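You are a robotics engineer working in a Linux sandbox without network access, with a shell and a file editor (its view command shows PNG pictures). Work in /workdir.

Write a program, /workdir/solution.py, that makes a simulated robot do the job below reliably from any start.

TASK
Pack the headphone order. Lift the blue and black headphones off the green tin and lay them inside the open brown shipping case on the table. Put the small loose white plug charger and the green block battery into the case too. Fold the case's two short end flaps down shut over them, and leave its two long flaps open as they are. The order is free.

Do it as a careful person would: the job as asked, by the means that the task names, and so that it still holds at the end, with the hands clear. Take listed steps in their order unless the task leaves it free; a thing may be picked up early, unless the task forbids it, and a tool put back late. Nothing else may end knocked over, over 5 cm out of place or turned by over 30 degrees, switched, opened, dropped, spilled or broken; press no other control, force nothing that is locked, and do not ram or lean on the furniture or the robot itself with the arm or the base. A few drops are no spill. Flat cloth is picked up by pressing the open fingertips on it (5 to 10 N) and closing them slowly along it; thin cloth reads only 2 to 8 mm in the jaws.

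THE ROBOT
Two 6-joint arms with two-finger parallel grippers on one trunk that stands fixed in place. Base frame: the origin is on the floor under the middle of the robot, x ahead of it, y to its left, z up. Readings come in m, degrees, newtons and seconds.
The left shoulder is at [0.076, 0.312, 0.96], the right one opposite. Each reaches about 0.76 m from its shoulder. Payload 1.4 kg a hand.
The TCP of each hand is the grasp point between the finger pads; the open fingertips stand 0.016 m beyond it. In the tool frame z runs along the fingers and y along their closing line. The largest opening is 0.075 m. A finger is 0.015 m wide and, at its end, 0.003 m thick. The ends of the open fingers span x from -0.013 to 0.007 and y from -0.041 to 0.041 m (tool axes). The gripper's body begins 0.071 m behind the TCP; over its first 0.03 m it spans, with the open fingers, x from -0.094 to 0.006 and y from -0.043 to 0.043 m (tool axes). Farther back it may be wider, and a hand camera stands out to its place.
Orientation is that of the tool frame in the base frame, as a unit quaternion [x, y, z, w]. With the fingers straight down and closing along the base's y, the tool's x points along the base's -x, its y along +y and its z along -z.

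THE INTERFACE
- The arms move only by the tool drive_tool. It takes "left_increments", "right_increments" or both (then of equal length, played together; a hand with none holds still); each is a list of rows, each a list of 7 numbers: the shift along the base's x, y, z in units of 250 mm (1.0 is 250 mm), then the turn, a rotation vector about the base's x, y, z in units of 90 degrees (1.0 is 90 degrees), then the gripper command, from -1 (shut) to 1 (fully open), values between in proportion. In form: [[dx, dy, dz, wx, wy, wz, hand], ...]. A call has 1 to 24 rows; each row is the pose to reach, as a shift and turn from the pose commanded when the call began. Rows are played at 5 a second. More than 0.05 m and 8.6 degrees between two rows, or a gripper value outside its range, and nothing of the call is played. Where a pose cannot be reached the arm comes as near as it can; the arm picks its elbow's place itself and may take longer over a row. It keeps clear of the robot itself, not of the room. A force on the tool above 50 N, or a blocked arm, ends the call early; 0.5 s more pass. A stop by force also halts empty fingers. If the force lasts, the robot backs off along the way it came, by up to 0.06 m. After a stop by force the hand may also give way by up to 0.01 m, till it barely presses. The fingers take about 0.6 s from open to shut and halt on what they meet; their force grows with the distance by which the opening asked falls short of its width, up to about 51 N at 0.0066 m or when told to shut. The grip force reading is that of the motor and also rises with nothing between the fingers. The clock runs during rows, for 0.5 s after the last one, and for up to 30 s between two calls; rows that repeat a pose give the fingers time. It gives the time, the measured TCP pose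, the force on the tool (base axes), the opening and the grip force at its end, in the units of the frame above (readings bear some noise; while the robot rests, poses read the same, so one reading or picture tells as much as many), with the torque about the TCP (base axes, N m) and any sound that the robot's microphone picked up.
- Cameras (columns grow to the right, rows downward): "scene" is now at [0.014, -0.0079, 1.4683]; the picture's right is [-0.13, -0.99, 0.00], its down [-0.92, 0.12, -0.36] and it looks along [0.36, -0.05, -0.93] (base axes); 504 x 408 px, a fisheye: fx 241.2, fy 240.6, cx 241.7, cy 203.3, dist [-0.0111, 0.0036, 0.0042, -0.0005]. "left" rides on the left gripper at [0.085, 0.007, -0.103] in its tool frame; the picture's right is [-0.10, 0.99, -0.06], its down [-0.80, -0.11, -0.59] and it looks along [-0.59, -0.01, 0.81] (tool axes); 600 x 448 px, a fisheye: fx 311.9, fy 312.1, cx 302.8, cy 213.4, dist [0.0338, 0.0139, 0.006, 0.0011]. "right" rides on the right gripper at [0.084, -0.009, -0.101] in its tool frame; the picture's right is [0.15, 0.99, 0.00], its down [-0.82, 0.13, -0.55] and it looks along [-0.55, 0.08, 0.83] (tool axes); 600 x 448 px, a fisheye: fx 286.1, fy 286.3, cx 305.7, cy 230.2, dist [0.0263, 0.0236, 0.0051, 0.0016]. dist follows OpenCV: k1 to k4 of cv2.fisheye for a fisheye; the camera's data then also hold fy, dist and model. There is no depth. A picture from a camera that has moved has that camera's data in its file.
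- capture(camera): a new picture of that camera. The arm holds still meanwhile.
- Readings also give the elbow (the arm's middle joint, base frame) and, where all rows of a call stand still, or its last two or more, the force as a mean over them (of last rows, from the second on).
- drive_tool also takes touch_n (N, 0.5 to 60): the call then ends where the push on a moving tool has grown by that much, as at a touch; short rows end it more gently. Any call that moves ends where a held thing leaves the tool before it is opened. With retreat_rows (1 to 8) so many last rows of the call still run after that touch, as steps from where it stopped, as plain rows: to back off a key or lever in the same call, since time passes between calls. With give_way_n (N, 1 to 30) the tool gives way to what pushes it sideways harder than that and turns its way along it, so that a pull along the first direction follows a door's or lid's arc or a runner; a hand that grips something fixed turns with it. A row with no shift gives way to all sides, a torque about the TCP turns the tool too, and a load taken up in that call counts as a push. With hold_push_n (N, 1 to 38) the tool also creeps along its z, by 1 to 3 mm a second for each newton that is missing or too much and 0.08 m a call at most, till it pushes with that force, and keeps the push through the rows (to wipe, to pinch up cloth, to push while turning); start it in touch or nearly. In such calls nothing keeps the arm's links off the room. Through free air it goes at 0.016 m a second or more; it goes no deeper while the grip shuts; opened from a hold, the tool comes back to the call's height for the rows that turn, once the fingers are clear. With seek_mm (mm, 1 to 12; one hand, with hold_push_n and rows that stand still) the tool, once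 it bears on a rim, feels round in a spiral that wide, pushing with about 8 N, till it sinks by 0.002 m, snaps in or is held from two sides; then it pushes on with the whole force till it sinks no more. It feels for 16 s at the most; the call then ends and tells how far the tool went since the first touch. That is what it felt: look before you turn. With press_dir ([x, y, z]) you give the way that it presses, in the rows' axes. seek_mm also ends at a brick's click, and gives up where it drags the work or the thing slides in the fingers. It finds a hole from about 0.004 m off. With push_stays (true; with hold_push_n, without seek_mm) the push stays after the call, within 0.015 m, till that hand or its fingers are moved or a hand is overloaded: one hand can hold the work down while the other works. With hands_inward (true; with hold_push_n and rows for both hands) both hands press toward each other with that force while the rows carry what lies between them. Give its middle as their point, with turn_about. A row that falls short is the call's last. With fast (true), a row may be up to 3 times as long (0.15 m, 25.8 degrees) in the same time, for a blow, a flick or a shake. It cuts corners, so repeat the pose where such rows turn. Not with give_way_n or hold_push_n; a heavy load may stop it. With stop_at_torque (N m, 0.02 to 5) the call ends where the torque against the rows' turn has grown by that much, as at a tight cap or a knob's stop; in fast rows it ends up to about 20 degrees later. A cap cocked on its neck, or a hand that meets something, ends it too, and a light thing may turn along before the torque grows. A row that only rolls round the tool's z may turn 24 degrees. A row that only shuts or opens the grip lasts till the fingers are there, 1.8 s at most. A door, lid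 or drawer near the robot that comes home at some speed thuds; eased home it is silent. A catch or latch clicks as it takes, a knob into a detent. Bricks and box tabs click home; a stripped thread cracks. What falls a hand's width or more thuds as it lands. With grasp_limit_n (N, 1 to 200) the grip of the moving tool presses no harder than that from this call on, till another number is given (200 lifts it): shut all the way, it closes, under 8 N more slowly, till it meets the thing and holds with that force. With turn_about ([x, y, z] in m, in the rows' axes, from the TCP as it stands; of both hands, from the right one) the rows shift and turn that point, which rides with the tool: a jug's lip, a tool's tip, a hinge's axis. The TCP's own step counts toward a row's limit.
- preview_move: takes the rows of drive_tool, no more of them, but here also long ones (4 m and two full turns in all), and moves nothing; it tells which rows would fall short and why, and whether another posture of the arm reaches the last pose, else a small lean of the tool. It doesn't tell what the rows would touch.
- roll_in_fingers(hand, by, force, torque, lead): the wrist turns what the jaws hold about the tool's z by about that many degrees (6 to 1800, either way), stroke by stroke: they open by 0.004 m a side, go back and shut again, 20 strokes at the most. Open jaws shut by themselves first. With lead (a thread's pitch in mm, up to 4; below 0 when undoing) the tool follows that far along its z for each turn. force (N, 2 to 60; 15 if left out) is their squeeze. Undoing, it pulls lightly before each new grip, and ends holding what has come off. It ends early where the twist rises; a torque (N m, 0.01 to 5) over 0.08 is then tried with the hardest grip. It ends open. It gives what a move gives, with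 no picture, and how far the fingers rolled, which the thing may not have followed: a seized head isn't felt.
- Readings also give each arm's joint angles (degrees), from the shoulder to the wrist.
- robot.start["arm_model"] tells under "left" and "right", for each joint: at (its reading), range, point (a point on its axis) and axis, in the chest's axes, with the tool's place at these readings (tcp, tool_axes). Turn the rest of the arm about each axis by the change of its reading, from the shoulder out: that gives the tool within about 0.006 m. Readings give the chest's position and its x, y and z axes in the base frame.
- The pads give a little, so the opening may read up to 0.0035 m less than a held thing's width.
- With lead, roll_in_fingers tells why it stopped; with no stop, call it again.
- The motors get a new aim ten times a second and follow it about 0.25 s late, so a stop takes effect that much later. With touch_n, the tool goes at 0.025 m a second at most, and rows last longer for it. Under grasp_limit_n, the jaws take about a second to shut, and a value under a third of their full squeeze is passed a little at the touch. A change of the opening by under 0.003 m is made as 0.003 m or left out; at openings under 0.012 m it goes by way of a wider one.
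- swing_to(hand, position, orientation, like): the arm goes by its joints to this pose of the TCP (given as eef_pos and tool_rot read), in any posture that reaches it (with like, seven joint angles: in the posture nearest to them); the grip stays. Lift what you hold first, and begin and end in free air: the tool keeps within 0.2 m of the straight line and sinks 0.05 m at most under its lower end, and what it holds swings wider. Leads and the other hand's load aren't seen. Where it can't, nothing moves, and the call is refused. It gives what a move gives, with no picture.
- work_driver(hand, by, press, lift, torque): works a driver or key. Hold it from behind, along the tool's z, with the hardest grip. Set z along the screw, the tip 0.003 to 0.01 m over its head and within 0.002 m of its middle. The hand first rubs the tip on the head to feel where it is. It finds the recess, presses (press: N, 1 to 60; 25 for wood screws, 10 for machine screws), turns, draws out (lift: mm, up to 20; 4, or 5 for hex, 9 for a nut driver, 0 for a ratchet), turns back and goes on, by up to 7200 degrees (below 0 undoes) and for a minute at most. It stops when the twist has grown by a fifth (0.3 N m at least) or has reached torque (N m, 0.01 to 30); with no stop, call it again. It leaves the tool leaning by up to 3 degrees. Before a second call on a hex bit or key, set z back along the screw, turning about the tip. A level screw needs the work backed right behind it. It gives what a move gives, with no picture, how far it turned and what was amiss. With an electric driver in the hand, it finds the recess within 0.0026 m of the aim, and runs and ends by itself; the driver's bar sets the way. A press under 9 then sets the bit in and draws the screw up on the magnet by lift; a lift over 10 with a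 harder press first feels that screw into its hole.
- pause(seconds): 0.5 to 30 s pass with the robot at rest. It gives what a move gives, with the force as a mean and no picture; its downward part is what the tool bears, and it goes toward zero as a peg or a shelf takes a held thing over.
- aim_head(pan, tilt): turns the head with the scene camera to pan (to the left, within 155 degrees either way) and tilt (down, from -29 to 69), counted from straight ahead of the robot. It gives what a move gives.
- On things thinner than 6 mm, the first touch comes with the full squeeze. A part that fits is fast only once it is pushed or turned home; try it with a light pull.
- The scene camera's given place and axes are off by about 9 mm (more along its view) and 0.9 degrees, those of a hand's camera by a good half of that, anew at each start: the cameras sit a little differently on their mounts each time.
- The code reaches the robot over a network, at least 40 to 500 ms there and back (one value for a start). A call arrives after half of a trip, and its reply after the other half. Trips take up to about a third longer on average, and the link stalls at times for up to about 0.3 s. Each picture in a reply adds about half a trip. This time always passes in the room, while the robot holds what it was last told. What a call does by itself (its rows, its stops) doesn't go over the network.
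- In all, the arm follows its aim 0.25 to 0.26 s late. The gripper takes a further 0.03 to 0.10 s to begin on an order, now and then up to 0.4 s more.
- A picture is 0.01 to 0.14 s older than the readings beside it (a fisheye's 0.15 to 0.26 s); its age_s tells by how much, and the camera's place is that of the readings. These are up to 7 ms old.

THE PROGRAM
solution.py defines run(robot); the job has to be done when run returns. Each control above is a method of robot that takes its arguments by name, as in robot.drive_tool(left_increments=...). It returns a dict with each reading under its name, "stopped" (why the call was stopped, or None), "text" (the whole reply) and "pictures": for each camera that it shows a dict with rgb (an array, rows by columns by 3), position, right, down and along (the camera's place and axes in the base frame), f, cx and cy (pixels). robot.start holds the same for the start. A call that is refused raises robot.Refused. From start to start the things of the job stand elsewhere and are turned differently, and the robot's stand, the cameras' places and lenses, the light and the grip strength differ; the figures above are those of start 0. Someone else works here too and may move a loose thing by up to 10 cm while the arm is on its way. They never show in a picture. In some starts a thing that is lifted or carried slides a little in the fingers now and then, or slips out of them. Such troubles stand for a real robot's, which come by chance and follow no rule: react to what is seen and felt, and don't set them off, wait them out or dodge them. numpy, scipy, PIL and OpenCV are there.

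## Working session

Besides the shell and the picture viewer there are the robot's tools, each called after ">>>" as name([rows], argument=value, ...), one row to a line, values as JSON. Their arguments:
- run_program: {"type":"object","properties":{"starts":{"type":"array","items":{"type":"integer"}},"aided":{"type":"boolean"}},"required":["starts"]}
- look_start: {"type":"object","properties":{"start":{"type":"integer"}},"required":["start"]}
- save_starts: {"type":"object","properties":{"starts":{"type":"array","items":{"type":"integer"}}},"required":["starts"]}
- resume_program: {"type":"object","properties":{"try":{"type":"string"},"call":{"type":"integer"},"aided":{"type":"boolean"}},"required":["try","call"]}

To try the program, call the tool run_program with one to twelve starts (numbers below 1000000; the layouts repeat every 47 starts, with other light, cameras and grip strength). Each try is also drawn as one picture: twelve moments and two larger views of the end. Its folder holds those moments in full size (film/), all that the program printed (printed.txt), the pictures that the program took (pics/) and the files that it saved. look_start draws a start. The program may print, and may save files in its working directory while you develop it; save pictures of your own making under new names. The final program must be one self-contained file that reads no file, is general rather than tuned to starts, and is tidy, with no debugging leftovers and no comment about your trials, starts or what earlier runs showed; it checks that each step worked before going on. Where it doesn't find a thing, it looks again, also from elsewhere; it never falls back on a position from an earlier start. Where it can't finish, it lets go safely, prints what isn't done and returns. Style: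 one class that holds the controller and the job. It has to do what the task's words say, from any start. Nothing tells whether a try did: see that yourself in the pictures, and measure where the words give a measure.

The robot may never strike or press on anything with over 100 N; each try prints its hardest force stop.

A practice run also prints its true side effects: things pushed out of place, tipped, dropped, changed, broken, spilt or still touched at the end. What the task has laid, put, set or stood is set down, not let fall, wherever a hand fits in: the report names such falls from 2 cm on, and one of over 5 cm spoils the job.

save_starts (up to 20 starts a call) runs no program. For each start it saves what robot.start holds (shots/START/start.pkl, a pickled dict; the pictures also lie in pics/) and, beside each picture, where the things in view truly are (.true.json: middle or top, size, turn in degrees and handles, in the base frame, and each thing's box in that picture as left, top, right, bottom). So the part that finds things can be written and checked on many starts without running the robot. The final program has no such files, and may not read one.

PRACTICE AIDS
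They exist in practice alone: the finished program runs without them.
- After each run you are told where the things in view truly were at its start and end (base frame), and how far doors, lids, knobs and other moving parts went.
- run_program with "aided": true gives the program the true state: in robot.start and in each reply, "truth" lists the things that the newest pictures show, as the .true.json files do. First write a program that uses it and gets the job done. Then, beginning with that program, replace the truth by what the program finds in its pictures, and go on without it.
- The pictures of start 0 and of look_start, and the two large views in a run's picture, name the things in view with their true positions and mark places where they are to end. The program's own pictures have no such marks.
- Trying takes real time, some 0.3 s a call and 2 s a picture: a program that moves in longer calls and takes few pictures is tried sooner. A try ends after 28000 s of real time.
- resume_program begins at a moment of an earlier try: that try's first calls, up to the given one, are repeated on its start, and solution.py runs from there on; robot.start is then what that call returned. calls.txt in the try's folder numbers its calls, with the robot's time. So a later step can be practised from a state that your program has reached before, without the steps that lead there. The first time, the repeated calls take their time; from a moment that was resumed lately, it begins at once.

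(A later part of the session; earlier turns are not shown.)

```bash
cd /workdir && cat src/k_control.py src/dev.py
```

```text
# ---------------------------------------------------------------- the robot and the job
PARK = {"left": np.radians([75, -35, 85, 82, 0, 0]), "right": np.radians([-75, -35, 85, 82, 0, 0])}
HEAD_POSES = [(0, 52), (15, 55), (-15, 55), (0, 62), (0, 45), (30, 52), (-30, 52)]
FAST, STEADY, SLOW, CREEP = 0.04, 0.022, 0.009, 0.004
GRIP_FORCE = {"battery": 35, "charger": 35, "headphones": 45}


class Setback(Exception):
    """A step did not go as planned."""


class Packer:
    def __init__(self, robot):
        self.robot, self.state = robot, robot.start
        self.rng = np.random.default_rng(0)
        self.aim = {hand: self.read_joints(hand) for hand in HANDS}
        self.trim = {hand: np.zeros(6) for hand in HANDS}
        self.grip = dict.fromkeys(HANDS, FULL_OPENING)
        self.calibration = {"scene": np.zeros(6), "left": np.zeros(15), "right": np.zeros(15)}
        self.casts = {camera: [colour_cast(p["rgb"])] for camera, p in robot.start["pictures"].items()}
        self.mounts = {hand: self.mount_of(hand, read_picture(robot.start["pictures"][hand])) for hand in HANDS}
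        self.head_poses = iter(HEAD_POSES)
        self.case = self.home = self.table = self.held = None
        self.things, self.last_places, self.located = {}, {}, set()
        self.views, self.tin, self.doubted = [], [], []

    # ------------------------------------------------------------ moving
    def read_pose(self, hand):
        return np.array(self.state[hand + "_eef_pos"]), Rotation.from_quat(self.state[hand + "_tool_rot"]).as_matrix()

    def opening(self, hand):
        return self.state[hand + "_opening"]

    def load(self, hand):
        return self.held.load if self.held and self.held.hand == hand else None

    def base(self, hand):
        return TURRET[hand] + self.calibration[hand][6:9]

    def read_joints(self, hand):
        return inverse(TURRET[hand], *self.read_pose(hand))[0]

    def posture(self, hand):
        return self.read_joints(hand) + self.calibration[hand][:6]

    def play(self, hand, joints, **options):
        """Drives the tool through the poses of some joint readings, one to a row."""
        for first in range(0, len(joints), 24):
            q = np.vstack([self.aim[hand], joints[first:first + 24]])
            p, R, _ = forward(TURRET[hand], q)
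            grip = np.full(len(q), 2 * self.grip[hand] / FULL_OPENING - 1)
            rows = np.c_[(p - p[0]) / 0.25, rotvec(R @ R[0].T) / (np.pi / 2), grip][1:]
            try:
                self.state = self.robot.drive_tool(**{hand + "_increments": rows.tolist()}, **options)
            except self.robot.Refused as refusal:
                raise Setback(f"a move of the {hand} arm was refused: {refusal}") from None
            self.aim[hand] = q[-1]
            if self.state["stopped"] or "out of reach" in self.state["text"] or norm(self.read_pose(hand)[0] - p[-1]) > 0.05:
                self.aim[hand], self.trim[hand] = self.read_joints(hand), np.zeros(6)
                raise Setback(self.state["stopped"] or f"the {hand} arm fell short")

    def follow(self, hand, postures, speed):
        """Moves through true postures, by at most speed metres a row."""
        goals = np.asarray(postures) - self.calibration[hand][:6] + self.trim[hand]
        corners = np.vstack([self.aim[hand], goals.clip(JOINT_LOW - JOINT_RESERVE, JOINT_HIGH + JOINT_RESERVE)])
        q = np.vstack([joint_steps(a, b, 0.001) for a, b in zip(corners, corners[1:])])
        p, R, _ = forward(TURRET[hand], q)
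        turns = np.maximum(norm(rotvec(R[1:] @ np.swapaxes(R[:-1], 1, 2))), 0.7 * np.abs(np.diff(q, axis=0)).max(1))
        rows = np.r_[0, np.cumsum(np.maximum(norm(np.diff(p, axis=0)) / speed, turns / min(5 * speed, 0.13)))]
        marks = np.linspace(0, rows[-1], int(rows[-1]) + 2)[1:]
        self.play(hand, q[np.minimum(np.searchsorted(rows, marks), len(q) - 1)])

    def settle(self, hand, posture):
        """Takes up what the soft joints have left of the way to a posture."""
        for _ in range(2):
            if norm(np.subtract(*forward(TURRET[hand], [posture, self.posture(hand)])[0])) < 0.003:
                break
            self.trim[hand] = np.clip(self.trim[hand] + 0.7 * (posture - self.posture(hand)), -0.04, 0.04)
            self.follow(hand, [posture], SLOW)

    def touch_down(self, hand, posture):
        """Lets the soft arm rest the fingertips, or what they hold, on what lies just under them in a posture."""
        p, R, _ = forward(self.base(hand), [posture])
        self.follow(hand, reach_toward(self.base(hand), p - 0.012 * UP, R), CREEP)

    def set_grip(self, hand, opening, force=30):
        self.grip[hand] = min(opening, FULL_OPENING)
        self.play(hand, [self.aim[hand]] * 3, grasp_limit_n=force)

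    def obstacles(self, case, without=None):
        """Boxes round the trunk, the rack and the things to be packed, as they lie with the case at some place."""
        things = [carried(thing, self.case, case) for name, thing in self.things.items() if name != without]
        return TRUNK + keep_out(self.table) + [box for thing in things for box in thing.boxes]

    def room(self, over_table):
        return self.obstacles(self.case) + self.tin + case_boxes(self.case) + [table_box(self.case.table + over_table)]

    def travel(self, hand, goal):
        """Moves through free air, high over the table."""
        load, self.trim[hand] = self.load(hand), np.zeros(6)
        for margin in (0.035, 0.02) if load is None else (0.06, 0.035, 0.02):
            way = plan_path(self.base(hand), self.posture(hand), goal, self.opening(hand), self.room(0.06), load, margin)
            if way is not None:
                return self.follow(hand, way[1:], FAST if load is None else STEADY)
        raise Setback(f"there is no free way for the {hand} arm")

    def way_out(self, hand, posture):
        inside = within(self.case, forward(self.base(hand), posture)[0])
        height = self.case.rim + 0.03 if inside else self.case.table + 0.10
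        return withdraw(self.base(hand), posture, self.opening(hand), self.room(0), self.load(hand), height)

    def back_off(self, hand):
        if clearance(self.base(hand), self.posture(hand), self.opening(hand), self.room(0.06), self.load(hand)) < 0.025:
            self.follow(hand, self.way_out(hand, self.posture(hand)), SLOW)

    def approach(self, hand, posture, distance):
        """Comes to rest at a distance before a posture in a tight place; gives the rest of the way."""
        way = self.way_out(hand, posture)
        places = forward(self.base(hand), way)[0]
        stop = np.argmin(np.abs(norm(places - places[0]) - distance))
        self.travel(hand, way[-1])
        if self.case_has_moved():
            raise Setback("the case has been moved")
        self.follow(hand, way[stop:][::-1], SLOW)
        self.settle(hand, way[stop])
        return way[stop::-1]

    def park(self, hand):
        if np.abs(self.posture(hand) - PARK[hand]).max() > 0.2:
            self.back_off(hand)
            self.travel(hand, PARK[hand])

    def use(self, hand, opening):
        """Gets a hand ready in free air, with the other arm out of its way."""
        self.park(HANDS[hand == "left"])
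        self.back_off(hand)
        if self.grip[hand] != opening:
            self.set_grip(hand, opening, 15)

    def rise(self, hand):
        """Lifts a hand straight up, tilting it as far as its reach asks for, and parks it."""
        p, R = self.read_pose(hand)
        tilts = turn(np.outer(np.linspace(0, 1.3, 100), heading(self.posture(hand)[0] - np.pi / 2))) @ R
        way = []
        for height in np.arange(p[2] + 0.015, 1.15, 0.015):
            q, room = inverse(TURRET[hand], np.r_[p[:2], height], tilts)
            way.append(q[np.argmax(np.minimum(room, 0))])
        self.follow(hand, way + [PARK[hand]], STEADY)

    # ------------------------------------------------------------ seeing
    def mount_of(self, hand, view):
        p, R = self.read_pose(hand)
        return Rec(lens=view.lens, p=(view.p - p) @ R, R=R.T @ view.R)

    def photograph(self, camera):
        self.state = self.robot.pause(seconds=0.5)
        view = read_picture(self.robot.capture(camera=camera)["pictures"][camera])
        self.casts[camera].append(colour_cast(view.rgb))
        casts = np.array(self.casts[camera])
        warmth = casts[:, 0] - casts[:, 2]
        develop(view, np.median(casts[warmth < warmth.min() + 0.12], 0))
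        view.camera, view.slack = camera, np.zeros(6)
        if camera == "scene":
            view.read, view.free = Rec(p=view.p, R=view.R), free_sight(view.lens)
        else:
            view.read, view.free = self.mounts[camera], self.past_fingers(camera, self.opening(camera))
            view.q = self.read_joints(camera)
        return place_view(view, self.calibration)

    def past_fingers(self, hand, opening):
        mount = shifted(self.mounts[hand], self.calibration[hand][9:])
        return free_sight(mount.lens, mount, opening, 10)

    def viewpoint(self, hand, target, distance, slant=0.0, extent=0.0, past=(), unlike=()):
        """The best posture to see round a target from a distance and slant, past some boxes and unlike some views."""
        base, mount = self.base(hand), self.mounts[hand]
        q = self.rng.uniform(*np.radians([[-35, -35, 33, -20, -45, -110], [35, 80, 150, 82, 45, 110]]), (30000, 6))
        q[:, 0] += np.arctan2(*(target - base)[1::-1])
        p, R, _ = forward(base, q)
        eye, axes = p + R @ mount.p, R @ mount.R
        aimed = (unit(target - eye) * (axes @ unit([0, -0.22, 1]))).sum(1) > np.cos(0.36)
        near = norm((p - base)[:, :2]) < max(norm((target - base)[:2]) + 0.03, 0.4)
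        index = np.flatnonzero(aimed & near & (p[:, 1] * np.sign(base[1]) > -0.2))
        index = index[clearance(base, q[index], FULL_OPENING, self.room(0.06)) > 0.04]
        if not len(index):
            return Rec(cost=np.inf)
        q, eye, axes, points = q[index], eye[index, None], axes[index], target + SPACE * extent
        seen = sample(self.past_fingers(hand, FULL_OPENING), to_pixels(mount.lens, (points - eye) @ axes))
        ray = target - eye[:, 0]
        cost = 10 * np.abs(norm(ray) - distance) + (2.5 + 5 * slant) * np.abs(unit(ray)[:, 2] + np.cos(slant))
        cost -= 5 * (seen * ~hidden(eye, points, past)).mean(1)
        cost += np.any(extent) * norm((q - self.posture(hand)) * JOINT_LEVER)
        for view in unlike:
            cost += 1.5 * np.exp(-(norm(unit(ray) - unit(target - view.p)) / 0.35) ** 2)
        return Rec(hand=hand, posture=q[cost.argmin()], cost=cost.min())

    def look_from(self, viewpoint):
        if viewpoint.cost == np.inf:
            raise Setback("no camera can be aimed there")
        self.use(viewpoint.hand, FULL_OPENING)
        self.travel(viewpoint.hand, viewpoint.posture)
        return self.photograph(viewpoint.hand)

    def first_sight(self):
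        """A head picture that shows the case, and the case in it."""
        for pan, tilt in self.head_poses:
            self.state = self.robot.aim_head(pan=pan, tilt=tilt)
            scene = self.photograph("scene")
            case, quality = search_case(scene)
            if quality > 0.72:
                return scene, case
        raise Setback("the case is not to be seen")

    def survey(self):
        """Finds the case and the table, and calibrates the arms and cameras on them."""
        if self.case is None:
            for hand in HANDS:
                self.rise(hand)
        self.calibration = {camera: 0 * x for camera, x in self.calibration.items()}
        scene, case = self.first_sight()
        self.case = case_at_height(case, scene.p, 0.85)
        self.table = find_table([scene], self.case)
        scene.match = match_case(scene, case, 3)
        views, tips = [scene], {}
        for hand in HANDS:
            for distance in (0.55, 0.42, 0.35):
                view = self.look_from(self.viewpoint(hand, self.case.foot + 0.06 * UP, distance, unlike=views[-1:]))
                pictures = [v.rgb for v in views + [view] if v.camera == hand]
                tips[hand] = view.read, find_fingertips(view.read, pictures + [self.robot.start["pictures"][hand]["rgb"]])
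                cases = [case_at_height(case, scene.p, z) for z in (0.70, 0.76, 0.82)] if len(views) == 1 else [self.case]
                options = [(place_by_case(view, c, 0.03, 0.07), c) for c in cases]
                best, self.case = max(options, key=lambda o: agreement(match_case(*o, 3)) - norm(o[0].p - view.p))
                view.match = match_case(best, self.case, 3)
                views.append(view)
                self.case, self.calibration = adjust(views, [], tips, self.case, self.calibration)
                self.case = scan_flaps(views, self.case, -15)
                self.table = find_table([scene], self.case)
                for seen in views:
                    seen.match = match_case(seen, self.case, 3)
        prints = [table_print(view, self.case) for view in views]
        links = [(a, b, *match_print(a, b, prints[i], prints[k]))
                 for i, a in enumerate(views) for k, b in enumerate(views[:i])]
        for _ in range(2):
            self.case, self.calibration = adjust(views, links, tips, self.case, self.calibration)
        if np.mean([agreement(match_case(view, self.case, 3)) for view in views]) < 0.55:
            self.case = case_at_height(case, scene.p, 0.85)
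            raise Setback("the cameras do not agree on the case")
        self.table, self.home = find_table(views, self.case), self.case.v[:4]
        self.views = [classify(view, self.case) for view in views]

    def refit_case(self, scene):
        freedom = [0.05, 0.05, 0, 0.2, 0, 0, 0, 0, 0.2, 0, 0.2, 0]
        fits = [fit_case([scene], self.case, freedom, reaches) for reaches in ((8, 5, 3, 3), (30, 20, 14, 8, 8, 5, 3, 3))]
        return max(fits, key=lambda fit: fit[1])

    def case_has_moved(self):
        """Whether a look past the arm shows the case elsewhere."""
        scene = self.photograph("scene")
        case, quality = self.refit_case(scene)
        better = quality > agreement(match_case(scene, self.case, 3)) + 0.12
        return bool(better and remoteness(case.v[:4] - self.case.v[:4]) > 0.015)

    def check_case(self, touched=False):
        """Brings the case's place and its flaps' angles up to date, with both arms out of the picture."""
        for hand in HANDS:
            self.park(hand)
        scene = self.photograph("scene")
        case, quality = self.refit_case(scene)
        if quality < 0.7:
            case, quality = max((case, quality), search_case(scene, self.case), key=lambda fit: fit[1])
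        if quality < 0.45:
            raise Setback("the case is not to be seen")
        if not touched and remoteness(case.v[:4] - self.case.v[:4]) > 0.015:
            self.home = self.home + case.v[:4] - self.case.v[:4]
        self.move_case(scan_flaps([scene], case))
        self.views = [classify(scene, self.case)]

    def move_case(self, case):
        self.things = {name: carried(thing, self.case, case) for name, thing in self.things.items()}
        self.last_places.update({name: thing.middle for name, thing in self.things.items()})
        self.case = case

    def look_closely(self, name, target):
        """Adds a close picture of a place to the views."""
        unlike = [view for view in self.views[-3:] if norm(view.p - target) < CLOSE]
        options = [self.viewpoint(hand, target, 0.22 + 2 * EXTENT[name][0], SLANT[name],
                                  EXTENT[name] + [0.025, 0.025, 0], case_boxes(self.case), unlike) for hand in HANDS]
        view = self.look_from(min(options, key=lambda option: option.cost))
        self.views = self.views[-13:] + [classify(view, self.case)]

    def locate(self, name):
        """Looks for a thing, first where it was last, till close pictures show it well enough."""
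        tried = []
        for looks in range(14):
            thing = find_thing(name, self.views, self.case, self.table)
            inside = thing.quality > 0 and within(self.case, thing.middle)
            wanted = SURE - 0.003 * looks + (0 if inside else 0.18 * 0.6 ** looks)
            if thing.quality > wanted and thing.close >= (1 if inside else 2):
                self.things[name], self.last_places[name] = thing, thing.middle
                self.located.add(name)
                if name == "headphones" and thing.v[2] > self.case.table + 0.03:
                    self.tin = [tin_box(thing)]
                return thing
            if not looks and name in self.last_places and thing.quality < SURE + 0.1:
                tried.append(self.last_places[name])
            elif thing.quality > SURE or thing.quality > FAIR and looks % (2 if thing.close < 2 else 4) == 0:
                tried.append(thing.middle)
            else:
                near = self.last_places.get(name, self.case.foot)
                tried.append(least_seen(self.views, self.case, self.table, near, tried))
            self.look_closely(name, tried[-1])
        raise Setback(f"the {name} cannot be found")


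import pickle, time, traceback
np.set_printoptions(precision=3,suppress=True,linewidth=200,legacy='1.25')
def true_case(T):
    c=T['empty shipping case']; L,W,H=c['size']; yaw=np.radians(c['yaw']); ang=np.radians([40,45,40,45.]); ys=[]
    for k,t in T.items():
        if 'flap' in k:
            o=np.cross(t['axis'],UP); a=np.arctan2(o[1],o[0]); i=int(round((a-yaw)/(np.pi/2))); ang[i%4]=np.radians(t['now']); ys.append(a-i*np.pi/2)
    return make_case([*c['centre'][:2],c['foot_top_z'][0],np.mean(ys+[yaw]),L-0.004,W-0.004,H,0.49*W,*ang])
def true_things(T):
    o={}
    if 'headphones' in T:
        t=T['headphones']; s=t['size'][1]/0.168; o['headphones']=make_headphones([*t['centre'][:2],t['centre'][2]-0.0325*s,np.radians(t['yaw']+90),s])
    if 'plug charger' in T:
        t=T['plug charger']; L,W,H=t['size']; y=np.radians(t['yaw']); c=np.array(t['centre'])-heading(y)*0.15*L
        o['charger']=make_block('charger',[*c[:2],t['foot_top_z'][0],y,0.7*L,W,H])
    if 'block battery' in T:
        t=T['block battery']; o['battery']=make_block('battery',[*t['centre'][:2],t['foot_top_z'][0],np.radians(t['yaw']),*t['size']])
    return o
class Spy:
    """Wraps the robot: logs calls and keeps the truth."""
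    def __init__(s,robot):
        s.r=robot; s.start=robot.start; s.Refused=robot.Refused; s.T={}; s.log=open('log.txt','w'); s.n=0; s.note(robot.start)
    def say(s,*a): print(*a,file=s.log,flush=True)
    def note(s,r):
        t=r.get('truth')
        if t:
            for x in (t['things'] if isinstance(t,dict) else t): s.T[x['name']]=x
    def __getattr__(s,name):
        def call(**kw):
            r=getattr(s.r,name)(**kw); s.n+=1; s.note(r)
            if name=='drive_tool':
                h='left' if 'left_increments' in kw else 'right'
                extra=[l for l in r['text'].split('\n') if not l.startswith(('left_','right_','chest','head pan','t:')) and 'allow a turn' not in l]
                s.say('   #%d'%s.n,h,len(kw[h+'_increments']),'t',r['t'],r[h+'_eef_pos'],'F',r[h+'_contact_force'],'open',r[h+'_opening'],r[h+'_grasp_force'],r['stopped'] or '',extra or '')
            elif name=='capture': s.say('   #%d'%s.n,'capture',kw['camera'])
            return r
        return call
def brief(x):
    if isinstance(x,Rec): return '{'+' '.join(f'{k}={brief(getattr(x,k))}' for k in ('name','hand','index','cost','taken','u','v','quality','stance','close','camera') if hasattr(x,k))+'}'
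    if isinstance(x,np.ndarray): return str(x) if x.size<=40 and x.ndim==1 else f'<{x.shape}>'
    if isinstance(x,float): return '%.3f'%x
    if isinstance(x,(list,tuple)): return '('+', '.join(brief(y) for y in x)+')' if len(x)<5 else f'<{len(x)}>'
    return str(x)
def traced(cls,skip=('read_pose','opening','base','posture','read_joints','viewpoint','look_from','play','obstacles','airspace','mount_of','surroundings','follow','use','park','load','room','past_fingers','transfer','holds','check_hold','is_packed','way_out','back_off','move_case','attempt','refit_case','is_last')):
    def wrap(name,f):
        def g(self,*a,**k):
            say=self.robot.say; t0=time.process_time(); say('>',name,*map(brief,a))
            try: r=f(self,*a,**k)
            except Setback as e: say('!',name,e); raise
            if name=='photograph':
                self.robot.views.append({k:v for k,v in vars(r).items() if k in('lens','rgb','p','R','camera','read','q')}|{'free':r.free.astype(np.uint8),'cast':np.log((r.rgb[0,0]+4.0)/r.colour[0,0]),'case':self.case and self.case.v,'n':self.robot.n,'T':dict(self.robot.T),'cal':dict(self.calibration)})
            elif r is not None: say('<',name,brief(r),'%.1fs'%(time.process_time()-t0))
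            return r
        return g
    for name,f in list(vars(cls).items()):
        if callable(f) and not name.startswith('_') and name not in skip: setattr(cls,name,wrap(name,f))
def case_error(case,tc):
    d=case.v-tc.v; fl=round(d[3]/np.pi)%2; d[3]=(d[3]+np.pi/2)%np.pi-np.pi/2; d[8:]=np.roll(case.v[8:],2*fl)-tc.v[8:]
    return (d[:3]*1000).round(),np.degrees(d[3]).round(1),(d[4:8]*1000).round(),np.degrees(d[8:]).round()

def run(robot):
    global find_thing, fit_thing
    r=Spy(robot); r.views=[]; traced(Packer); s=Packer(r); ft=find_thing; fi=fit_thing
    def find_thing(*a):
        t=ft(*a); r.say('  found',brief(t)); return t
    def fit_thing(*a):
        t=fi(*a)
        if a[5][3]<1: r.say('  last look',brief(t))
        return t
    J=[]; pl=s.play; sg=s.set_grip; fo=s.follow; goal={}
    def play(hand,joints,**k):
        a=(s.aim[hand],s.read_joints(hand))
        try: pl(hand,joints,**k)
        finally: J.append((r.n,hand,*a,np.array(joints),s.read_joints(hand),s.state[hand+'_contact_force'],s.held and s.held.thing.name))
    def follow(hand,way,speed):
        goal[hand]=way[-1]; fo(hand,way,speed)
        r.say('      off',(np.subtract(*forward(TURRET[hand],[s.posture(hand),way[-1]])[0])*1000).round())
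    s.play,s.follow=play,follow
    try: s.run()
    except Exception: print(traceback.format_exc())
    import resource; r.say('cpu',time.process_time(),'MB',resource.getrusage(resource.RUSAGE_SELF).ru_maxrss/1024)
    pickle.dump(J,open('joints.pkl','wb')); pickle.dump(r.views,open('views.pkl','wb'))
```

```bash
cd /workdir && cat tools/sm.sh tools/lg.sh; ls runs/020_start37; cat runs/020_start37/printed.txt; grep -n -v "^   #\|      off\|> photograph\|> travel\|> settle\|best_transfer\|best_stroke\|best_tow" runs/020_start37/log.txt | cut -c1-220 | tail -100
```

```text
#!/bin/sh
# summary log
grep -n -E "found \{name|last look|^! (last_look|play|check_hold|locate|plan_packing|travel|tow|stroke|confirm|check_case)|^< best_transfer|^> (pack|take|tow|stroke|look_closely)|capture (left|right)" /workdir/runs/$1/log.txt | sed -E 's/ v=\[[^]]*\]//; s/name=//; s/quality/q/; s/ +/ /g' | cut -c1-${2:-150}
#!/bin/sh
# compact log
grep -v -E '^> (photograph|settle|look_at|travel|best_push|best_tow|best_transfer|room_for|locate|confirm|approach|last_look)|^< (plan_pack|look_at|approach|room_for|locate)' /workdir/runs/$1/log.txt | cut -c1-${2:-210}
calls.txt
film
film.png
joints.pkl
log.txt
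pics
printed.txt
solution.py
views.pkl
Setback: the right arm fell short.
Setback: the case has been moved.
The order is packed and the end flaps are shut.
349:! approach the case has been moved
350:! take the case has been moved
351:! pack the case has been moved
352:> recover
353:> check_case
359:> pack headphones
360:> locate headphones
361:  found {name=headphones u=[ 0.799  0.267  0.81  -1.445  1.199] v=[ 0.799  0.267  0.81  -1.445  1.199] quality=0.380 stance=1 close=0}
362:> look_closely headphones [0.745 0.319 0.907]
368:  found {name=headphones u=[ 0.745  0.319  0.811 -0.133  1.187] v=[ 0.745  0.319  0.871 -0.133  1.187] quality=0.725 stance=0 close=1}
369:> look_closely headphones [0.745 0.319 0.907]
376:  found {name=headphones u=[ 0.75   0.319  0.809 -0.118  1.186] v=[ 0.75   0.319  0.869 -0.118  1.186] quality=0.804 stance=0 close=2}
377:< locate {name=headphones u=[ 0.75   0.319  0.809 -0.118  1.186] v=[ 0.75   0.319  0.869 -0.118  1.186] quality=0.804 stance=0 close=2} 2.5s
378:> plan_packing headphones
379:> room_for_headphones headphones
380:< room_for_headphones () 0.0s
383:< plan_packing {hand=left cost=2.422 taken=0.544 u=[-0.873  0.054  0.073 -0.001  0.005  0.047 -0.025  0.479  0.045  0.251]} 0.3s
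384:> take {hand=left cost=2.422 taken=0.544 u=[-0.873  0.054  0.073 -0.001  0.005  0.047 -0.025  0.479  0.045  0.251]}
385:> approach left [ 0.185  1.06   0.684  0.536 -0.172  0.075] 0.065
389:> case_has_moved
392:< case_has_moved False 0.1s
398:< approach <(6, 6)> 0.1s
399:> last_look {hand=left cost=2.422 taken=0.544 u=[-0.873  0.054  0.073 -0.001  0.005  0.047 -0.025  0.479  0.045  0.251]}
402:  last look {name=headphones u=[0.73  0.333 0.811 0.044 1.216] v=[0.73  0.333 0.872 0.044 1.216] quality=0.874 stance=0 close=1}
403:< last_look [-0.004  0.006 -0.004] 0.2s
411:> set_grip left 0.000 45
415:> set_down [-0.491  0.992  0.876  0.826  0.45  -0.812] {name=headphones v=[0.654 0.021 0.815 0.361 1.186]}
416:> approach left [-0.491  0.992  0.876  0.826  0.45  -0.812] 0.035
421:> case_has_moved
424:< case_has_moved False 0.1s
432:< approach <(4, 6)> 0.2s
440:> set_grip left 0.056
444:> locate headphones
445:  found {quality=0 close=0}
446:> look_closely headphones [0.654 0.021 0.851]
447:> set_grip left 0.075 15
454:  found {name=headphones u=[0.662 0.01  0.816 0.305 1.215] v=[0.662 0.01  0.816 0.305 1.215] quality=0.876 stance=0 close=1}
455:< locate {name=headphones u=[0.662 0.01  0.816 0.305 1.215] v=[0.662 0.01  0.816 0.305 1.215] quality=0.876 stance=0 close=1} 0.8s
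456:> fold 0
457:> stroke 0
460:> bring_within_reach <function Packer.stroke.<locals>.<lambda> at 0x7fa53c552660>
501:> tow [0.595 0.021 0.81  1.009]
507:> set_grip right 0.045 15
509:> approach right [ 0.425 -0.221  2.274  0.257  0.016  1.51 ] 0.050
513:> case_has_moved
516:< case_has_moved False 0.1s
524:< approach <(4, 6)> 0.1s
527:> set_grip right 0.000 25
536:> set_grip right 0.045
538:> check_case
548:> set_grip left 0.000 15
550:> approach left [ 0.255  0.832  1.467 -0.834 -1.074 -1.208] 0.035
554:> case_has_moved
557:< case_has_moved False 0.1s
565:< approach <(3, 6)> 0.1s
570:> case_has_moved
573:< case_has_moved False 0.1s
576:> case_has_moved
579:< case_has_moved False 0.1s
582:> case_has_moved
585:< case_has_moved False 0.1s
589:> case_has_moved
592:< case_has_moved False 0.1s
595:> check_case
603:< stroke False 10.6s
604:> stroke 0
607:> approach left [-0.002  0.699  1.018  0.876 -0.84  -0.679] 0.035
611:> case_has_moved
614:< case_has_moved False 0.1s
620:< approach <(3, 6)> 0.1s
631:> check_case
639:< stroke False 0.7s
640:> return_case
641:> tow [0.602 0.019 0.81  0.514]
644:> approach right [-0.058  0.184  1.883  0.447  0.68   0.791] 0.050
648:> case_has_moved
651:< case_has_moved False 0.1s
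659:< approach <(4, 6)> 0.1s
662:> set_grip right 0.000 25
671:> set_grip right 0.045
673:> check_case
681:> fold 2
682:> stroke 2
685:> set_grip right 0.000 15
687:> approach right [-0.271  0.066  2.589 -0.532  1.137  1.656] 0.035
691:> case_has_moved
694:< case_has_moved False 0.1s
702:< approach <(3, 6)> 0.1s
707:> case_has_moved
710:< case_has_moved False 0.1s
713:> case_has_moved
716:< case_has_moved False 0.1s
719:> case_has_moved
722:< case_has_moved False 0.1s
725:> case_has_moved
728:< case_has_moved False 0.1s
737:> check_case
745:< stroke False 1.5s
746:< work () 45.2s
747:cpu 45.591289416 MB 488.6171875
```

```bash
cd /workdir && cat src/a_kin.py src/d_shapes.py src/e_plan.py src/f_flap.py src/g_table.py
```

```text
import cv2
import numpy as np
from types import SimpleNamespace as Rec
from scipy import ndimage, optimize
from scipy.sparse import csgraph
from scipy.spatial.transform import Rotation

UP = np.array([0.0, 0.0, 1.0])
HANDS = ("left", "right")

# ---------------------------------------------------------------- arm kinematics
# Joints: turret, shoulder, elbow, wrist pitch, wrist yaw, roll (radians).
TURRET = {"left": np.array([0.06, 0.3, 0.96]), "right": np.array([0.06, -0.3, 0.96])}
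SHOULDER, UPPER_ARM, WRIST_LINK = 0.02, 0.264, 0.074
FOREARM, FOREARM_BEND = np.hypot(0.245, 0.06), np.arctan2(0.06, 0.245)
WRIST_TO_TCP = np.array([0.044, 0.0, 0.1663])
JOINT_LOW = np.radians([-140, -83, 29, -83, -83, -113])
JOINT_HIGH = np.radians([140, 113, 166, 83, 83, 113])
JOINT_RESERVE = np.radians(3)
FULL_OPENING = 0.075


def unit(v):
    v = np.asarray(v, float)
    return v / np.maximum(np.linalg.norm(v, axis=-1, keepdims=True), 1e-12)


def norm(v):
    return np.linalg.norm(v, axis=-1)


def turn(rotvec):
    return Rotation.from_rotvec(rotvec).as_matrix()


def rotvec(matrix):
    return Rotation.from_matrix(matrix).as_rotvec()


def heading(angle):
    angle = np.asarray(angle, float)
    return np.stack([np.cos(angle), np.sin(angle), 0 * angle], -1)


def yaw_matrix(angle):
    c, s = np.cos(angle), np.sin(angle)
    return np.array([[c, -s, 0], [s, c, 0], [0, 0, 1.0]])


def forward(base, q):
    """TCP place, tool axes and (shoulder, elbow, wrist pitch, wrist centre, wrist yaw axis)."""
    q = np.asarray(q, float)
    out, side = heading(q[..., 0]), heading(q[..., 0] + np.pi / 2)

    def along(angle):
        return np.sin(angle)[..., None] * out + np.cos(angle)[..., None] * UP

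    shoulder = base + SHOULDER * out
    elbow = shoulder + UPPER_ARM * along(q[..., 1])
    wrist = elbow + FOREARM * along(q[..., 1] + q[..., 2] - FOREARM_BEND)
    pitch = q[..., 1] + q[..., 2] + q[..., 3]
    centre = wrist + WRIST_LINK * along(pitch)
    axis = along(pitch + np.pi / 2)
    z = np.cos(q[..., 4:5]) * along(pitch) + np.sin(q[..., 4:5]) * side
    x = np.cos(q[..., 5:6]) * axis + np.sin(q[..., 5:6]) * np.cross(z, axis)
    R = np.stack([x, np.cross(z, x), z], -1)
    return centre + R @ WRIST_TO_TCP, R, (shoulder, elbow, wrist, centre, axis)


def inverse(base, p, R):
    """Joints for TCP poses, and the room left to the nearest joint end (below 0: out of reach)."""
    w = p - R @ WRIST_TO_TCP - base
    q0 = np.arctan2(w[..., 1], w[..., 0])
    out, side = heading(q0), heading(q0 + np.pi / 2)
    x, z = R[..., 0], R[..., 2]
    q4 = np.arcsin(np.clip((z * side).sum(-1), -1, 1))
    pitch = (np.arctan2((z * out).sum(-1), z[..., 2]) + 0.5) % (2 * np.pi) - 0.5
    r = np.hypot(w[..., 0], w[..., 1]) - SHOULDER - WRIST_LINK * np.sin(pitch)
    h = w[..., 2] - WRIST_LINK * np.cos(pitch)
    cosine = (r * r + h * h - UPPER_ARM ** 2 - FOREARM ** 2) / (2 * UPPER_ARM * FOREARM)
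    bend = np.arccos(np.clip(cosine, -1, 1))
    q1 = np.arctan2(r, h) - np.arctan2(FOREARM * np.sin(bend), UPPER_ARM + FOREARM * np.cos(bend))
    q2 = bend + FOREARM_BEND
    axis = np.cos(pitch)[..., None] * out - np.sin(pitch)[..., None] * UP
    q5 = np.arctan2((x * np.cross(z, axis)).sum(-1), (x * axis).sum(-1))
    q = np.stack([q0, q1, q2, pitch - q1 - q2, q4, q5], -1)
    room = np.minimum(q - JOINT_LOW, JOINT_HIGH - q).min(-1) - np.maximum(cosine - 1, 0)
    return q, room


def reach_toward(base, p, R):
    """Joints for a row of TCP places, with the tool turned as little as their reach asks for."""
    turns = np.stack(np.meshgrid(*[np.linspace(-0.24, 0.24, 9)] * 3), -1).reshape(-1, 3)
    q, room = inverse(base, p[:, None], turn(turns) @ R[:, None])
    return q[np.arange(len(p)), np.argmin(norm(turns) - 20 * np.minimum(room, 0), 1)].clip(JOINT_LOW, JOINT_HIGH)


# ---------------------------------------------------------------- the things to be packed
# Headphones of size 1 lying on a level: x points to the band, z is the height over the level.
CUP, CUP_HALF, CUP_TOE = np.array([-0.046, 0.0585, 0.034]), np.array([0.037, 0.015, 0.0335]), 0.05
BAND = np.array([[-0.008, 0.069, 0.028], [0.014, 0.069, 0.024], [0.036, 0.062, 0.021],
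                 [0.055, 0.048, 0.018], [0.069, 0.027, 0.015], [0.075, 0.0, 0.014]])
TIN_HALF = np.array([0.066, 0.066, 0.0252])
MIRROR = np.array([1, -1, 1])
PRONGS = np.array([0.0095, 0.0115, 0.002])


def make_headphones(v):
    """Headphones from (x, y, level, yaw, size), with their boxes, balls and places to grip."""
    foot, yaw, size, axes = np.array(v[:3]), v[3], v[4], yaw_matrix(v[3])
    thing = Rec(name="headphones", v=np.array(v), middle=foot + UP * 0.03 * size, radius=0.09 * size,
                boxes=[], grips=[])
    ring = heading(np.arange(8) * np.pi / 4)[:, [0, 2, 1]] * (CUP_HALF - CUP_HALF[1])
    half = np.vstack([np.c_[CUP + ring, np.full(8, CUP_HALF[1])], np.c_[BAND, np.linspace(0.008, 0.013, 6)]])
    balls = np.vstack([half, half[:-1] * [1, -1, 1, 1]]) * size
    thing.balls = np.c_[foot + balls[:, :3] @ axes.T, balls[:, 3]]
    for side in (1, -1):
        cup, band = (foot + size * (part * [1, side, 1]) @ axes.T for part in (CUP, BAND[[0, 2, 4]]))
        thing.boxes.append((cup, yaw_matrix(yaw + side * CUP_TOE), size * CUP_HALF * [0.92, 1, 0.95]))
        for a, b in zip(band, band[1:]):
            along = yaw_matrix(np.arctan2(b[1] - a[1], b[0] - a[0]))
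            thing.boxes.append(((a + b) / 2, along, (norm(b - a) / 2, 0.005, 0.012)))
        thing.grips.append(Rec(point=cup + size * (0.004 * axes[:, 0] + 0.002 * UP), width=0.031 * size,
                               across=yaw + side * CUP_TOE + np.pi / 2, slide=0.010, rise=0.010, cost=0))
    thing.boxes.append((foot + size * axes @ BAND[-1], axes, size * np.array([0.007, 0.027, 0.014])))
    return thing


def make_block(name, v):
    """The battery, or the charger with its prongs ahead, from (x, y, level, yaw, length, width, height)."""
    axes, half = yaw_matrix(v[3]), np.array(v[4:7]) / 2
    middle, point = (np.array(v[:3]) + UP * height for height in (half[2], max(0.018, 1.2 * half[2])))
    boxes, balls = [(middle, axes, half)], CORNERS * (half - 0.004)
    grips = [Rec(point=point, width=v[4 + k], across=v[3] + k * np.pi / 2, slide=0.2 * half[1 - k], rise=0.005, cost=0)
             for k in (0, 1)]
    if name == "charger":
        prongs, diagonal = np.array([half[0] + PRONGS[0], 0, 0]), np.arctan2(half[1], half[0])
        boxes.append((middle + axes @ prongs, axes, PRONGS))
        balls = np.vstack([balls, prongs + CORNERS[4::2] * (PRONGS - 0.002)])
        grips[:1] = [Rec(point=point, width=1.9 * norm(half[:2]), across=v[3] + side * diagonal, slide=0.003,
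                         rise=0.005, cost=6) for side in (1, -1)]
    return Rec(name=name, v=np.array(v), middle=middle, radius=norm(half), boxes=boxes, grips=grips,
               balls=np.c_[middle + balls @ axes.T, np.full(len(balls), 0.004)])


def make_thing(name, v):
    return make_headphones(v) if name == "headphones" else make_block(name, v)


def carried(thing, case, moved):
    """A thing as it lies after the case has been moved."""
    if not within(case, thing.middle):
        return thing
    foot = moved.foot + moved.axes @ case.axes.T @ (thing.v[:3] - case.foot)
    return make_thing(thing.name, np.r_[foot, thing.v[3] + moved.yaw - case.yaw, thing.v[4:]])


def tin_box(headphones):
    half = TIN_HALF * headphones.v[4]
    return headphones.v[:3] - UP * half[2], yaw_matrix(headphones.v[3]), half


# ---------------------------------------------------------------- planning grips and places
FLOOR = 0.005
RELEASE = 0.016
HOPELESS = 100.0


def tool_down(across, tilt):
    """Axes of a tool that closes along a heading and points down, but for a tilt about that line."""
    y, level = heading(across + 0 * tilt), heading(across + np.pi / 2 + 0 * tilt)
    z = np.sin(tilt)[..., None] * level - np.cos(tilt)[..., None] * UP
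    return np.stack([np.cross(y, z), y, z], -1)


def tool_toward(base, points, u):
    """Tool axes from a pitch, yaw and roll in the upright plane through the arm's base and each point."""
    bearing = np.arctan2(points[..., 1] - base[1], points[..., 0] - base[0]) + 0 * u[..., 0]
    return forward(base, np.concatenate([bearing[..., None], 0 * u[..., :2], u], -1))[1]


def crowding(gap, wanted):
    """A cost that is 0 from the wanted gap on, 1 at a little under half of it and 10 at no gap."""
    short = np.maximum(1 - gap / wanted, 0)
    return 10 * np.minimum(short ** 4, short)


def pose_arm(base, p, R, opening):
    """Joints for tool poses and their cost in reach; for those nearly in reach also the arm's balls."""
    q, room = inverse(base, p, R)
    cost = np.where(room < 0, 8 - 40 * room, 0.4 * np.exp(-np.abs(room) / 0.08))
    near = room > -0.4
    cost[~near] += HOPELESS
    middles, radii = arm_balls(base, q[near], opening)
    middles += (p[near] - forward(base, q[near])[0])[:, None]
    return q, cost, near, middles, radii


def posture_cost(base, p, R, opening, boxes, grounds):
    """Joints for tool poses, and a cost for reach, for crowding the boxes and for touching the grounds."""
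    q, cost, near, middles, radii = pose_arm(base, p, R, opening)
    over = box_distance(middles, grounds) - radii
    cost[near] += (crowding((box_distance(middles, boxes) - radii).min(-1), 0.028)
                   + crowding(over[:, :FINGERS].min(-1) + 0.003, 0.012) + crowding(over[:, FINGERS:].min(-1), 0.02))
    return q, cost


def varied_best(u, cost, low, high, count):
    """Indices of the best samples, no two of them alike."""
    order = np.argsort(cost)
    cells = np.floor((u[order] - low) / (high - low) * 9) @ 20.0 ** np.arange(u.shape[1])
    return order[np.sort(np.unique(cells, return_index=True)[1])[:count]]


def evolve(cost_of, u, low, high, rounds=8, count=600):
    """The best of a set of samples after some rounds of varying the better ones."""
    rng, cost = np.random.default_rng(1), cost_of(u)
    for k in range(rounds):
        if k > 1 and cost.min() > HOPELESS:
            break
        keep = varied_best(u, cost, low, high, 6 * (rounds - k))
        noise = rng.normal(0, 0.15 * 0.75 ** k, (count, len(low))) * (rng.random((count, len(low))) < 0.5)
        varied = np.clip(u[rng.choice(keep, count)] + noise * (high - low), low, high)
        u, cost = np.vstack([u[keep], varied]), np.r_[cost[keep], cost_of(varied)]
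    return u[cost.argmin()], cost.min()


def plan_transfer(base, thing, grip, across, case, boxes, grounds, kept_free, hold=None):
    """The best pose to take a thing by a grip together with the best pose to lay it in the case.

    A sample holds the tool's tilt, lean and swivel at the thing, its slide and rise on the thing,
    the thing's place in the case, its turn and lean there, and how far it is to pivot between the pads.
    Of a thing that is already in the hand, the first five are given as hold.
    """
    wide, narrow = min(grip.width + 0.044, FULL_OPENING), grip.width + RELEASE
    along = heading(across + np.pi / 2)
    stiff = {"charger": 1.0, "battery": 2.0, "headphones": 6.0}[thing.name]
    high = np.r_[1.3, 0.45, 0.6, grip.slide, grip.rise, case.size[:2] / 2 - 0.8 * thing.radius, 4.0, 0.8, 0.7]
    high[[1, 2, 8]] /= stiff ** 0.4
    high[2] /= 1 + grip.cost / 3

    def taking(u):
        u = u[:, :5] if hold is None else np.tile(hold, (len(u), 1))
        true = tool_down(across, u[:, 0])
        p = grip.point + u[:, 3:4] * along + u[:, 4:5] * UP
        R = turn(u[:, 2:3] * UP) @ turn(u[:, 1:2] * along) @ true
        q, cost = posture_cost(base, p, R, wide, boxes, grounds + thing.boxes)
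        return q, p, true, (hold is None) * (cost + grip.cost + (u / high[:5]) ** 2 @ [0.3, 1.2, 1.2, 0.4, 0.4])

    def laying(u, p, true):
        Q, pivot = turn(u[:, 7:8] * UP) @ turn(u[:, 8:9] * along), turn(u[:, 9:] * heading(across))
        load = (thing.balls[:, :3] - p[:, None]) @ np.swapaxes(Q, 1, 2)
        middle, unpivoted = (np.einsum("nij,nj->ni", axes, thing.middle - p) for axes in (Q, Q @ pivot))
        tcp = case.foot + u[:, 5:7] @ case.axes.T[:2] - middle
        tcp[:, 2] = case.table + FLOOR - (load[..., 2] - thing.balls[:, 3]).min(1)
        q, cost = posture_cost(base, tcp, Q @ pivot @ true, narrow, boxes, [table_box(case.table + FLOOR - 0.007)])
        near = cost < HOPELESS
        gap = (box_distance(tcp[near, None] + load[near], boxes + kept_free) - thing.balls[:, 3]).min(1)
        cost[near] += crowding(gap, 0.028)
        fall = tcp[:, 2] + np.maximum(middle, unpivoted)[:, 2] - case.table - FLOOR - (thing.middle[2] - thing.v[2])
        cost += (fall / 0.01) ** 2 + 0.4 * stiff * np.tanh(u[:, 8] / 0.4) ** 2 + 1.5 * stiff ** 0.5 * u[:, 9] ** 2
        return q, tcp + middle, cost

    def total(u):
        _, p, true, cost = taking(u)
        return cost + laying(u, p, true)[2]

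    rng = np.random.default_rng(0)
    u = rng.uniform(-1, 1, (5000, 10)) * high
    u[:, [1, 2, 8, 9]] *= rng.random((len(u), 1)) ** 0.5
    cost = taking(u[:1500])[3]
    if cost.min() > 40:
        return Rec(cost=np.inf, taken=np.inf)
    u[:, :5] = u[rng.choice(np.argsort(cost)[:max((cost < cost.min() + 3).sum(), 20)], len(u)), :5]
    best, cost = evolve(total, u, -high, high)
    take, p, true, taken = taking(best[None])
    lay, middle, _ = laying(best[None], p, true)
    laid = np.r_[middle[0, :2], case.table + FLOOR, thing.v[3] + best[7], thing.v[4:]]
    load = np.c_[(thing.balls[:, :3] - p[0]) @ true[0], thing.balls[:, 3]]
    return Rec(cost=cost, taken=taken[0], u=best, thing=thing, grip=grip, across=across, hold=best[:5] if hold is None else hold,
               take=take[0], lay=lay[0], wide=wide, load=load, laid=make_thing(thing.name, laid))


# ---------------------------------------------------------------- planning the folding of a flap
SHUT, BENT = -np.pi / 2, -0.4


def pushing(base, flap, u, boxes):
    """Postures in which the shut fingers bear on a flap's outside, and their costs.

    A sample holds the fingertip's place along and away from the hinge, the tool's pitch, yaw and roll.
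    A standing flap is pushed near its end, where it takes the least force, so that the case stays put.
    """
    outside = np.cross(flap.side, flap.up)
    tip = flap.hinge + u[:, :1] * flap.side + u[:, 1:2] * flap.up
    R = tool_toward(base, tip, u[:, 2:])
    finger = hand_balls(0.0)[:FINGERS]
    local = (tip[:, None] - flap.hinge + (finger[:, :3] - FINGERTIP) @ np.swapaxes(R, 1, 2)) @ flap_box(flap)[1]
    beside = np.hypot(np.maximum(np.abs(local[..., 0]) - flap.half, 0), np.maximum(local[..., 1] - flap.length, 0))
    thick = np.sqrt(np.maximum(finger[:, 3] ** 2 - beside ** 2, 0))
    lift = np.where(beside < finger[:, 3] + 0.003, thick + CARD - local[..., 2], 0).max(1)
    q, cost, near, middles, radii = pose_arm(base, tip + lift[:, None] * outside - R @ FINGERTIP, R, 0.0)
    upright = np.cos(min(flap.angle, 0)) ** 2
    cost += crowding(flap.half - np.abs(u[:, 0]), 0.032) + (lift / 0.04) ** 2
    cost += crowding(flap.length - np.hypot(u[:, 1], lift), 0.034 - 0.013 * upright)
    cost += crowding(u[:, 1] - 0.01, 0.07) + 1.5 * upright * np.maximum(flap.length / u[:, 1] - 1.15, 0)
    rest = box_distance(middles[:, FINGERS:], [flap_box(flap)]) - radii[FINGERS:]
    cost[near] += crowding((box_distance(middles, boxes) - radii).min(1), 0.03) + crowding(rest.min(1), 0.03)
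    return q, cost


def plan_stroke(base, case, index, boxes):
    """Postures that push a flap from just outside of where it stands toward shut, as far as they can follow it.

    Their cost is the worst one till the flap stands upright or has got well on.
    """
    def cost_of(u, angle):
        return pushing(base, with_flap(case, index, angle).flaps[index], u, boxes)

    rng, flap = np.random.default_rng(0), case.flaps[index]
    angles = np.linspace(flap.angle + 0.15, SHUT - 0.22, int((flap.angle - SHUT) / 0.14) + 4)
    low, high = np.array([[-flap.half, 0.03, 1.5, -1.3, -2.0], [flap.half, flap.length, 3.7, 1.3, 2.0]])
    u = evolve(lambda x: cost_of(x, angles[0])[1], rng.uniform(low, high, (5000, 5)), low, high)[0][None]
    ways, costs, total = np.zeros((1, 0, 6)), np.zeros((1, 0)), np.zeros(1)
    for angle in angles:
        q, cost = cost_of(u, angle)
        keep = varied_best(u, total + cost, low, high, 40)
        parent = np.r_[keep, rng.choice(keep, 1000)]
        noise = rng.normal(0, 0.04, (len(parent), 5)) * (rng.random((len(parent), 5)) < 0.6)
        noise[:len(keep)] = 0
        ways, costs = np.concatenate([ways, q[:, None]], 1)[parent], np.c_[costs, cost][parent]
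        u, total = u[parent] + noise * (high - low), (total + cost)[parent] + 2 * norm(noise)
    count = np.argmax(np.r_[costs[0], np.inf] > np.clip(costs[0, :3].max() + 1, 3, 6))
    cost = costs[0, angles > min(flap.angle - 0.6, 0)].max() + 0.02 * min(costs[0].max(), 10)
    return Rec(way=ways[0, :count], angles=angles[:count], cost=cost + HOPELESS * (count < 3))


def towing(base, cases, index, angle, u, boxes):
    """Postures that turn a short flap toward an angle while the case goes through some places, and their worst cost.

    A sample holds the grip's place along and away from the hinge, the tool's turn in the flap's
    plane, which way round the hand is, and the flap's last angle.
    """
    postures, worst = [], 0
    for part, case in zip(np.linspace(0, 1, len(cases)), cases):
        flap = case.flaps[index]
        swing = turn(part * (u[:, 4:] - flap.angle) * flap.side)
        y = np.where(u[:, 3:4] < 0, -1, 1) * np.cross(flap.side, flap.up)
        z = np.sin(u[:, 2:3]) * flap.side - np.cos(u[:, 2:3]) * flap.up
        p = flap.hinge + (swing @ (u[:, :1] * flap.side + u[:, 1:2] * flap.up)[..., None])[..., 0]
        q, cost, near, middles, radii = pose_arm(base, p, swing @ np.stack([np.cross(y, z), y, z], -1), TOW_OPENING)
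        rest = box_distance(flap.hinge + (middles[:, FINGERS:] - flap.hinge) @ swing[near], [flap_box(flap)])
        cost[near] += crowding((box_distance(middles, boxes + case_boxes(case, index)) - radii).min(1), 0.03)
        cost[near] += crowding((rest - radii[FINGERS:]).min(1), 0.03)
        postures.append(q)
        worst = np.maximum(worst, cost)
    inset = np.minimum(flap.half - np.abs(u[:, 0]), flap.length - u[:, 1])
    effort = 0.3 * (u[:, 4] - angle) ** 2 + 0.3 * (u[:, 0] / flap.half) ** 2
    return np.stack(postures, 1), worst + crowding(inset, 0.045) + effort


TOW_OPENING = 0.045


def case_track(case, goal, count):
    """The case at even steps on its way to a goal (x, y, table height, yaw)."""
    return [make_case(np.r_[v, case.v[4:]]) for v in np.linspace(case.v[:4], goal, count)]


def remoteness(move):
    """About how far a move (x, y, height, yaw) takes the case's walls."""
    return norm(move * np.array([1, 1, 0, 0.13]))


def plan_tow(base, case, index, goal, boxes, bend=False):
    """Postures that slide the case to a goal by a short flap, which stays about as it is or is bent well in."""
    def held(u, steps):
        return towing(base, case_track(case, goal, steps), index, SHUT if bend else flap.angle, u, boxes)

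    flap = case.flaps[index]
    least, most = (-1.0, BENT - 0.15) if bend else (min(flap.angle, -0.2), 0.9)
    low, high = np.array([[-flap.half, 0.03, -1.9, -1, least], [flap.half, flap.length, 1.9, 1, most]])
    u = np.random.default_rng(0).uniform(low, high, (3000, 5))
    best, cost = evolve(lambda x: held(x, 3 + bend)[1], u, low, high, 5)
    return Rec(way=held(best[None], 12)[0][0], cost=cost / (1 + bend), angle=best[4], u=best)


def tow_goals(case, home, table, boxes, count=18):
    """Well spread places that the case can be slid to, touching nothing and no farther back than at home."""
    def depth(goal):
        return (case_edges(case_track(case, goal, 2)[1], 2)[0].reshape(4, 7, 2, 3)[:, 4] @ table.axes[:, 0]).max()

    def gap(goal):
        return box_distance(np.vstack([case_edges(c)[0] for c in case_track(case, goal, 4)]), boxes).min()

    moves = np.random.default_rng(0).uniform([-0.16, -0.14, 0, -0.5], [0.0, 0.14, 0, 0.5], (600, 4))
    goals = home + np.c_[moves[:, :3] @ table.axes.T * np.linspace(0.3, 1, len(moves))[:, None], moves[:, 3]]
    deepest, least_gap = depth(home) + 0.012, min(gap(case.v[:4]) - 0.003, 0.025)
    goals = [goal for goal in goals[over_table(table, goals[:, :3]) > 0.085] if depth(goal) < deepest and gap(goal) > least_gap]
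    chosen = [case.v[:4]]
    for _ in range(min(count, len(goals))):
        chosen.append(max(goals, key=lambda goal: remoteness(goal - chosen).min()))
    return chosen[1:]


# ---------------------------------------------------------------- ways out of tight places
WITHDRAW_SHIFTS = np.array([[x, y, z] for x in (-12, -4, 0, 4, 12) for y in (-12, -4, 0, 4, 12) for z in (3, 12)]) / 1e3
WITHDRAW_TURNS = np.vstack([np.zeros(3), np.eye(3), -np.eye(3), CORNERS[::2] * [1, 1, 0]]) * 0.05


def withdraw(base, q, opening, boxes, load=None, height=0.0):
    """Postures from a tight place out into free air, with all of the hand and its load above a height."""
    shifts = np.repeat(WITHDRAW_SHIFTS, len(WITHDRAW_TURNS), 0)
    turns = np.tile(WITHDRAW_TURNS, (len(WITHDRAW_SHIFTS), 1))
    effort = 0.25 * norm(shifts[:, :2]) - 0.3 * shifts[:, 2] + 0.015 * norm(turns)
    way, start = [q], forward(base, q)[0]
    for _ in range(30):
        p, R, _ = forward(base, way[-1])
        q, room = inverse(base, p + shifts, turn(turns) @ R)
        usable = np.flatnonzero(room >= min(room.max(), 0))
        middles, radii = arm_balls(base, q[usable], opening, load)
        gap = box_distance(middles, boxes) - radii
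        pressure = 0.008 * np.log(np.exp(-gap / 0.008).sum(1) + np.exp(-5))
        best = np.argmin(pressure + effort[usable])
        way.append(q[usable[best]])
        if gap[best].min() > 0.04 and (middles[best, :, 2] - radii).min() > height and norm(p - start) > 0.05:
            break
    return np.array(way)


# ---------------------------------------------------------------- finding the table
def turned_grid(middle, yaw, ahead, left):
    """Level points at all pairs of offsets from a middle, ahead along a heading and to its left."""
    return middle + ahead[:, None, None] * heading(yaw) + left[None, :, None] * heading(yaw + np.pi / 2)


def find_table(views, case):
    """The bright table top under the case: its heading and its front right corner."""
    step = 0.005
    ahead, left = np.arange(-0.42, 0.85, step), np.arange(-0.65, 0.9, step)
    layers = [np.dstack([np.log(v.grey), past_boxes(v, case_boxes(case) + TRUNK[:1], 2)]) for v in views]

    def outline(yaw):
        grid, edges = turned_grid(case.foot, yaw, ahead, left), 0
        for view, layer in zip(views, layers):
            light, seen = cv2.split(sample(layer, project(view, grid)))
            light = cv2.blur(cv2.morphologyEx(light, cv2.MORPH_CLOSE, disc(4)), (3, 3))
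            edges += np.tanh(np.array(np.gradient(light)) / 0.08) * cv2.erode(np.uint8(seen > 0.9), disc(2))
        front = edges[0, :, ::-1].cumsum(1)[:, ::-1]
        score = front + edges[1, ::-1].cumsum(0)[::-1] - front[ahead > 0.45].min(0)
        score = score[ahead < -0.08][:, left < -0.1]
        row, col = np.unravel_index(score.argmax(), score.shape)
        return Rec(score=score[row, col] * step, yaw=yaw, axes=yaw_matrix(yaw), corner=grid[row, col])

    rough = max(map(outline, np.radians(np.arange(-58, 59, 2))), key=lambda table: table.score)
    return max(map(outline, rough.yaw + np.radians([-0.7, 0, 0.7])), key=lambda table: table.score)


def over_table(table, points):
    """How far points lie within the table's front and right edges."""
    return ((points - table.corner) @ table.axes)[..., :2].min(-1)


def keep_out(table):
    """Boxes round the rack beside the table and round the tall things at the table's back."""
    return [(table.corner + table.axes @ [0.92, -0.60, 0], table.axes, (0.5, 0.5, 1.5)),
            (table.corner + table.axes @ [1.16, 0.5, 0], table.axes, (0.5, 1.5, 0.5))]
```

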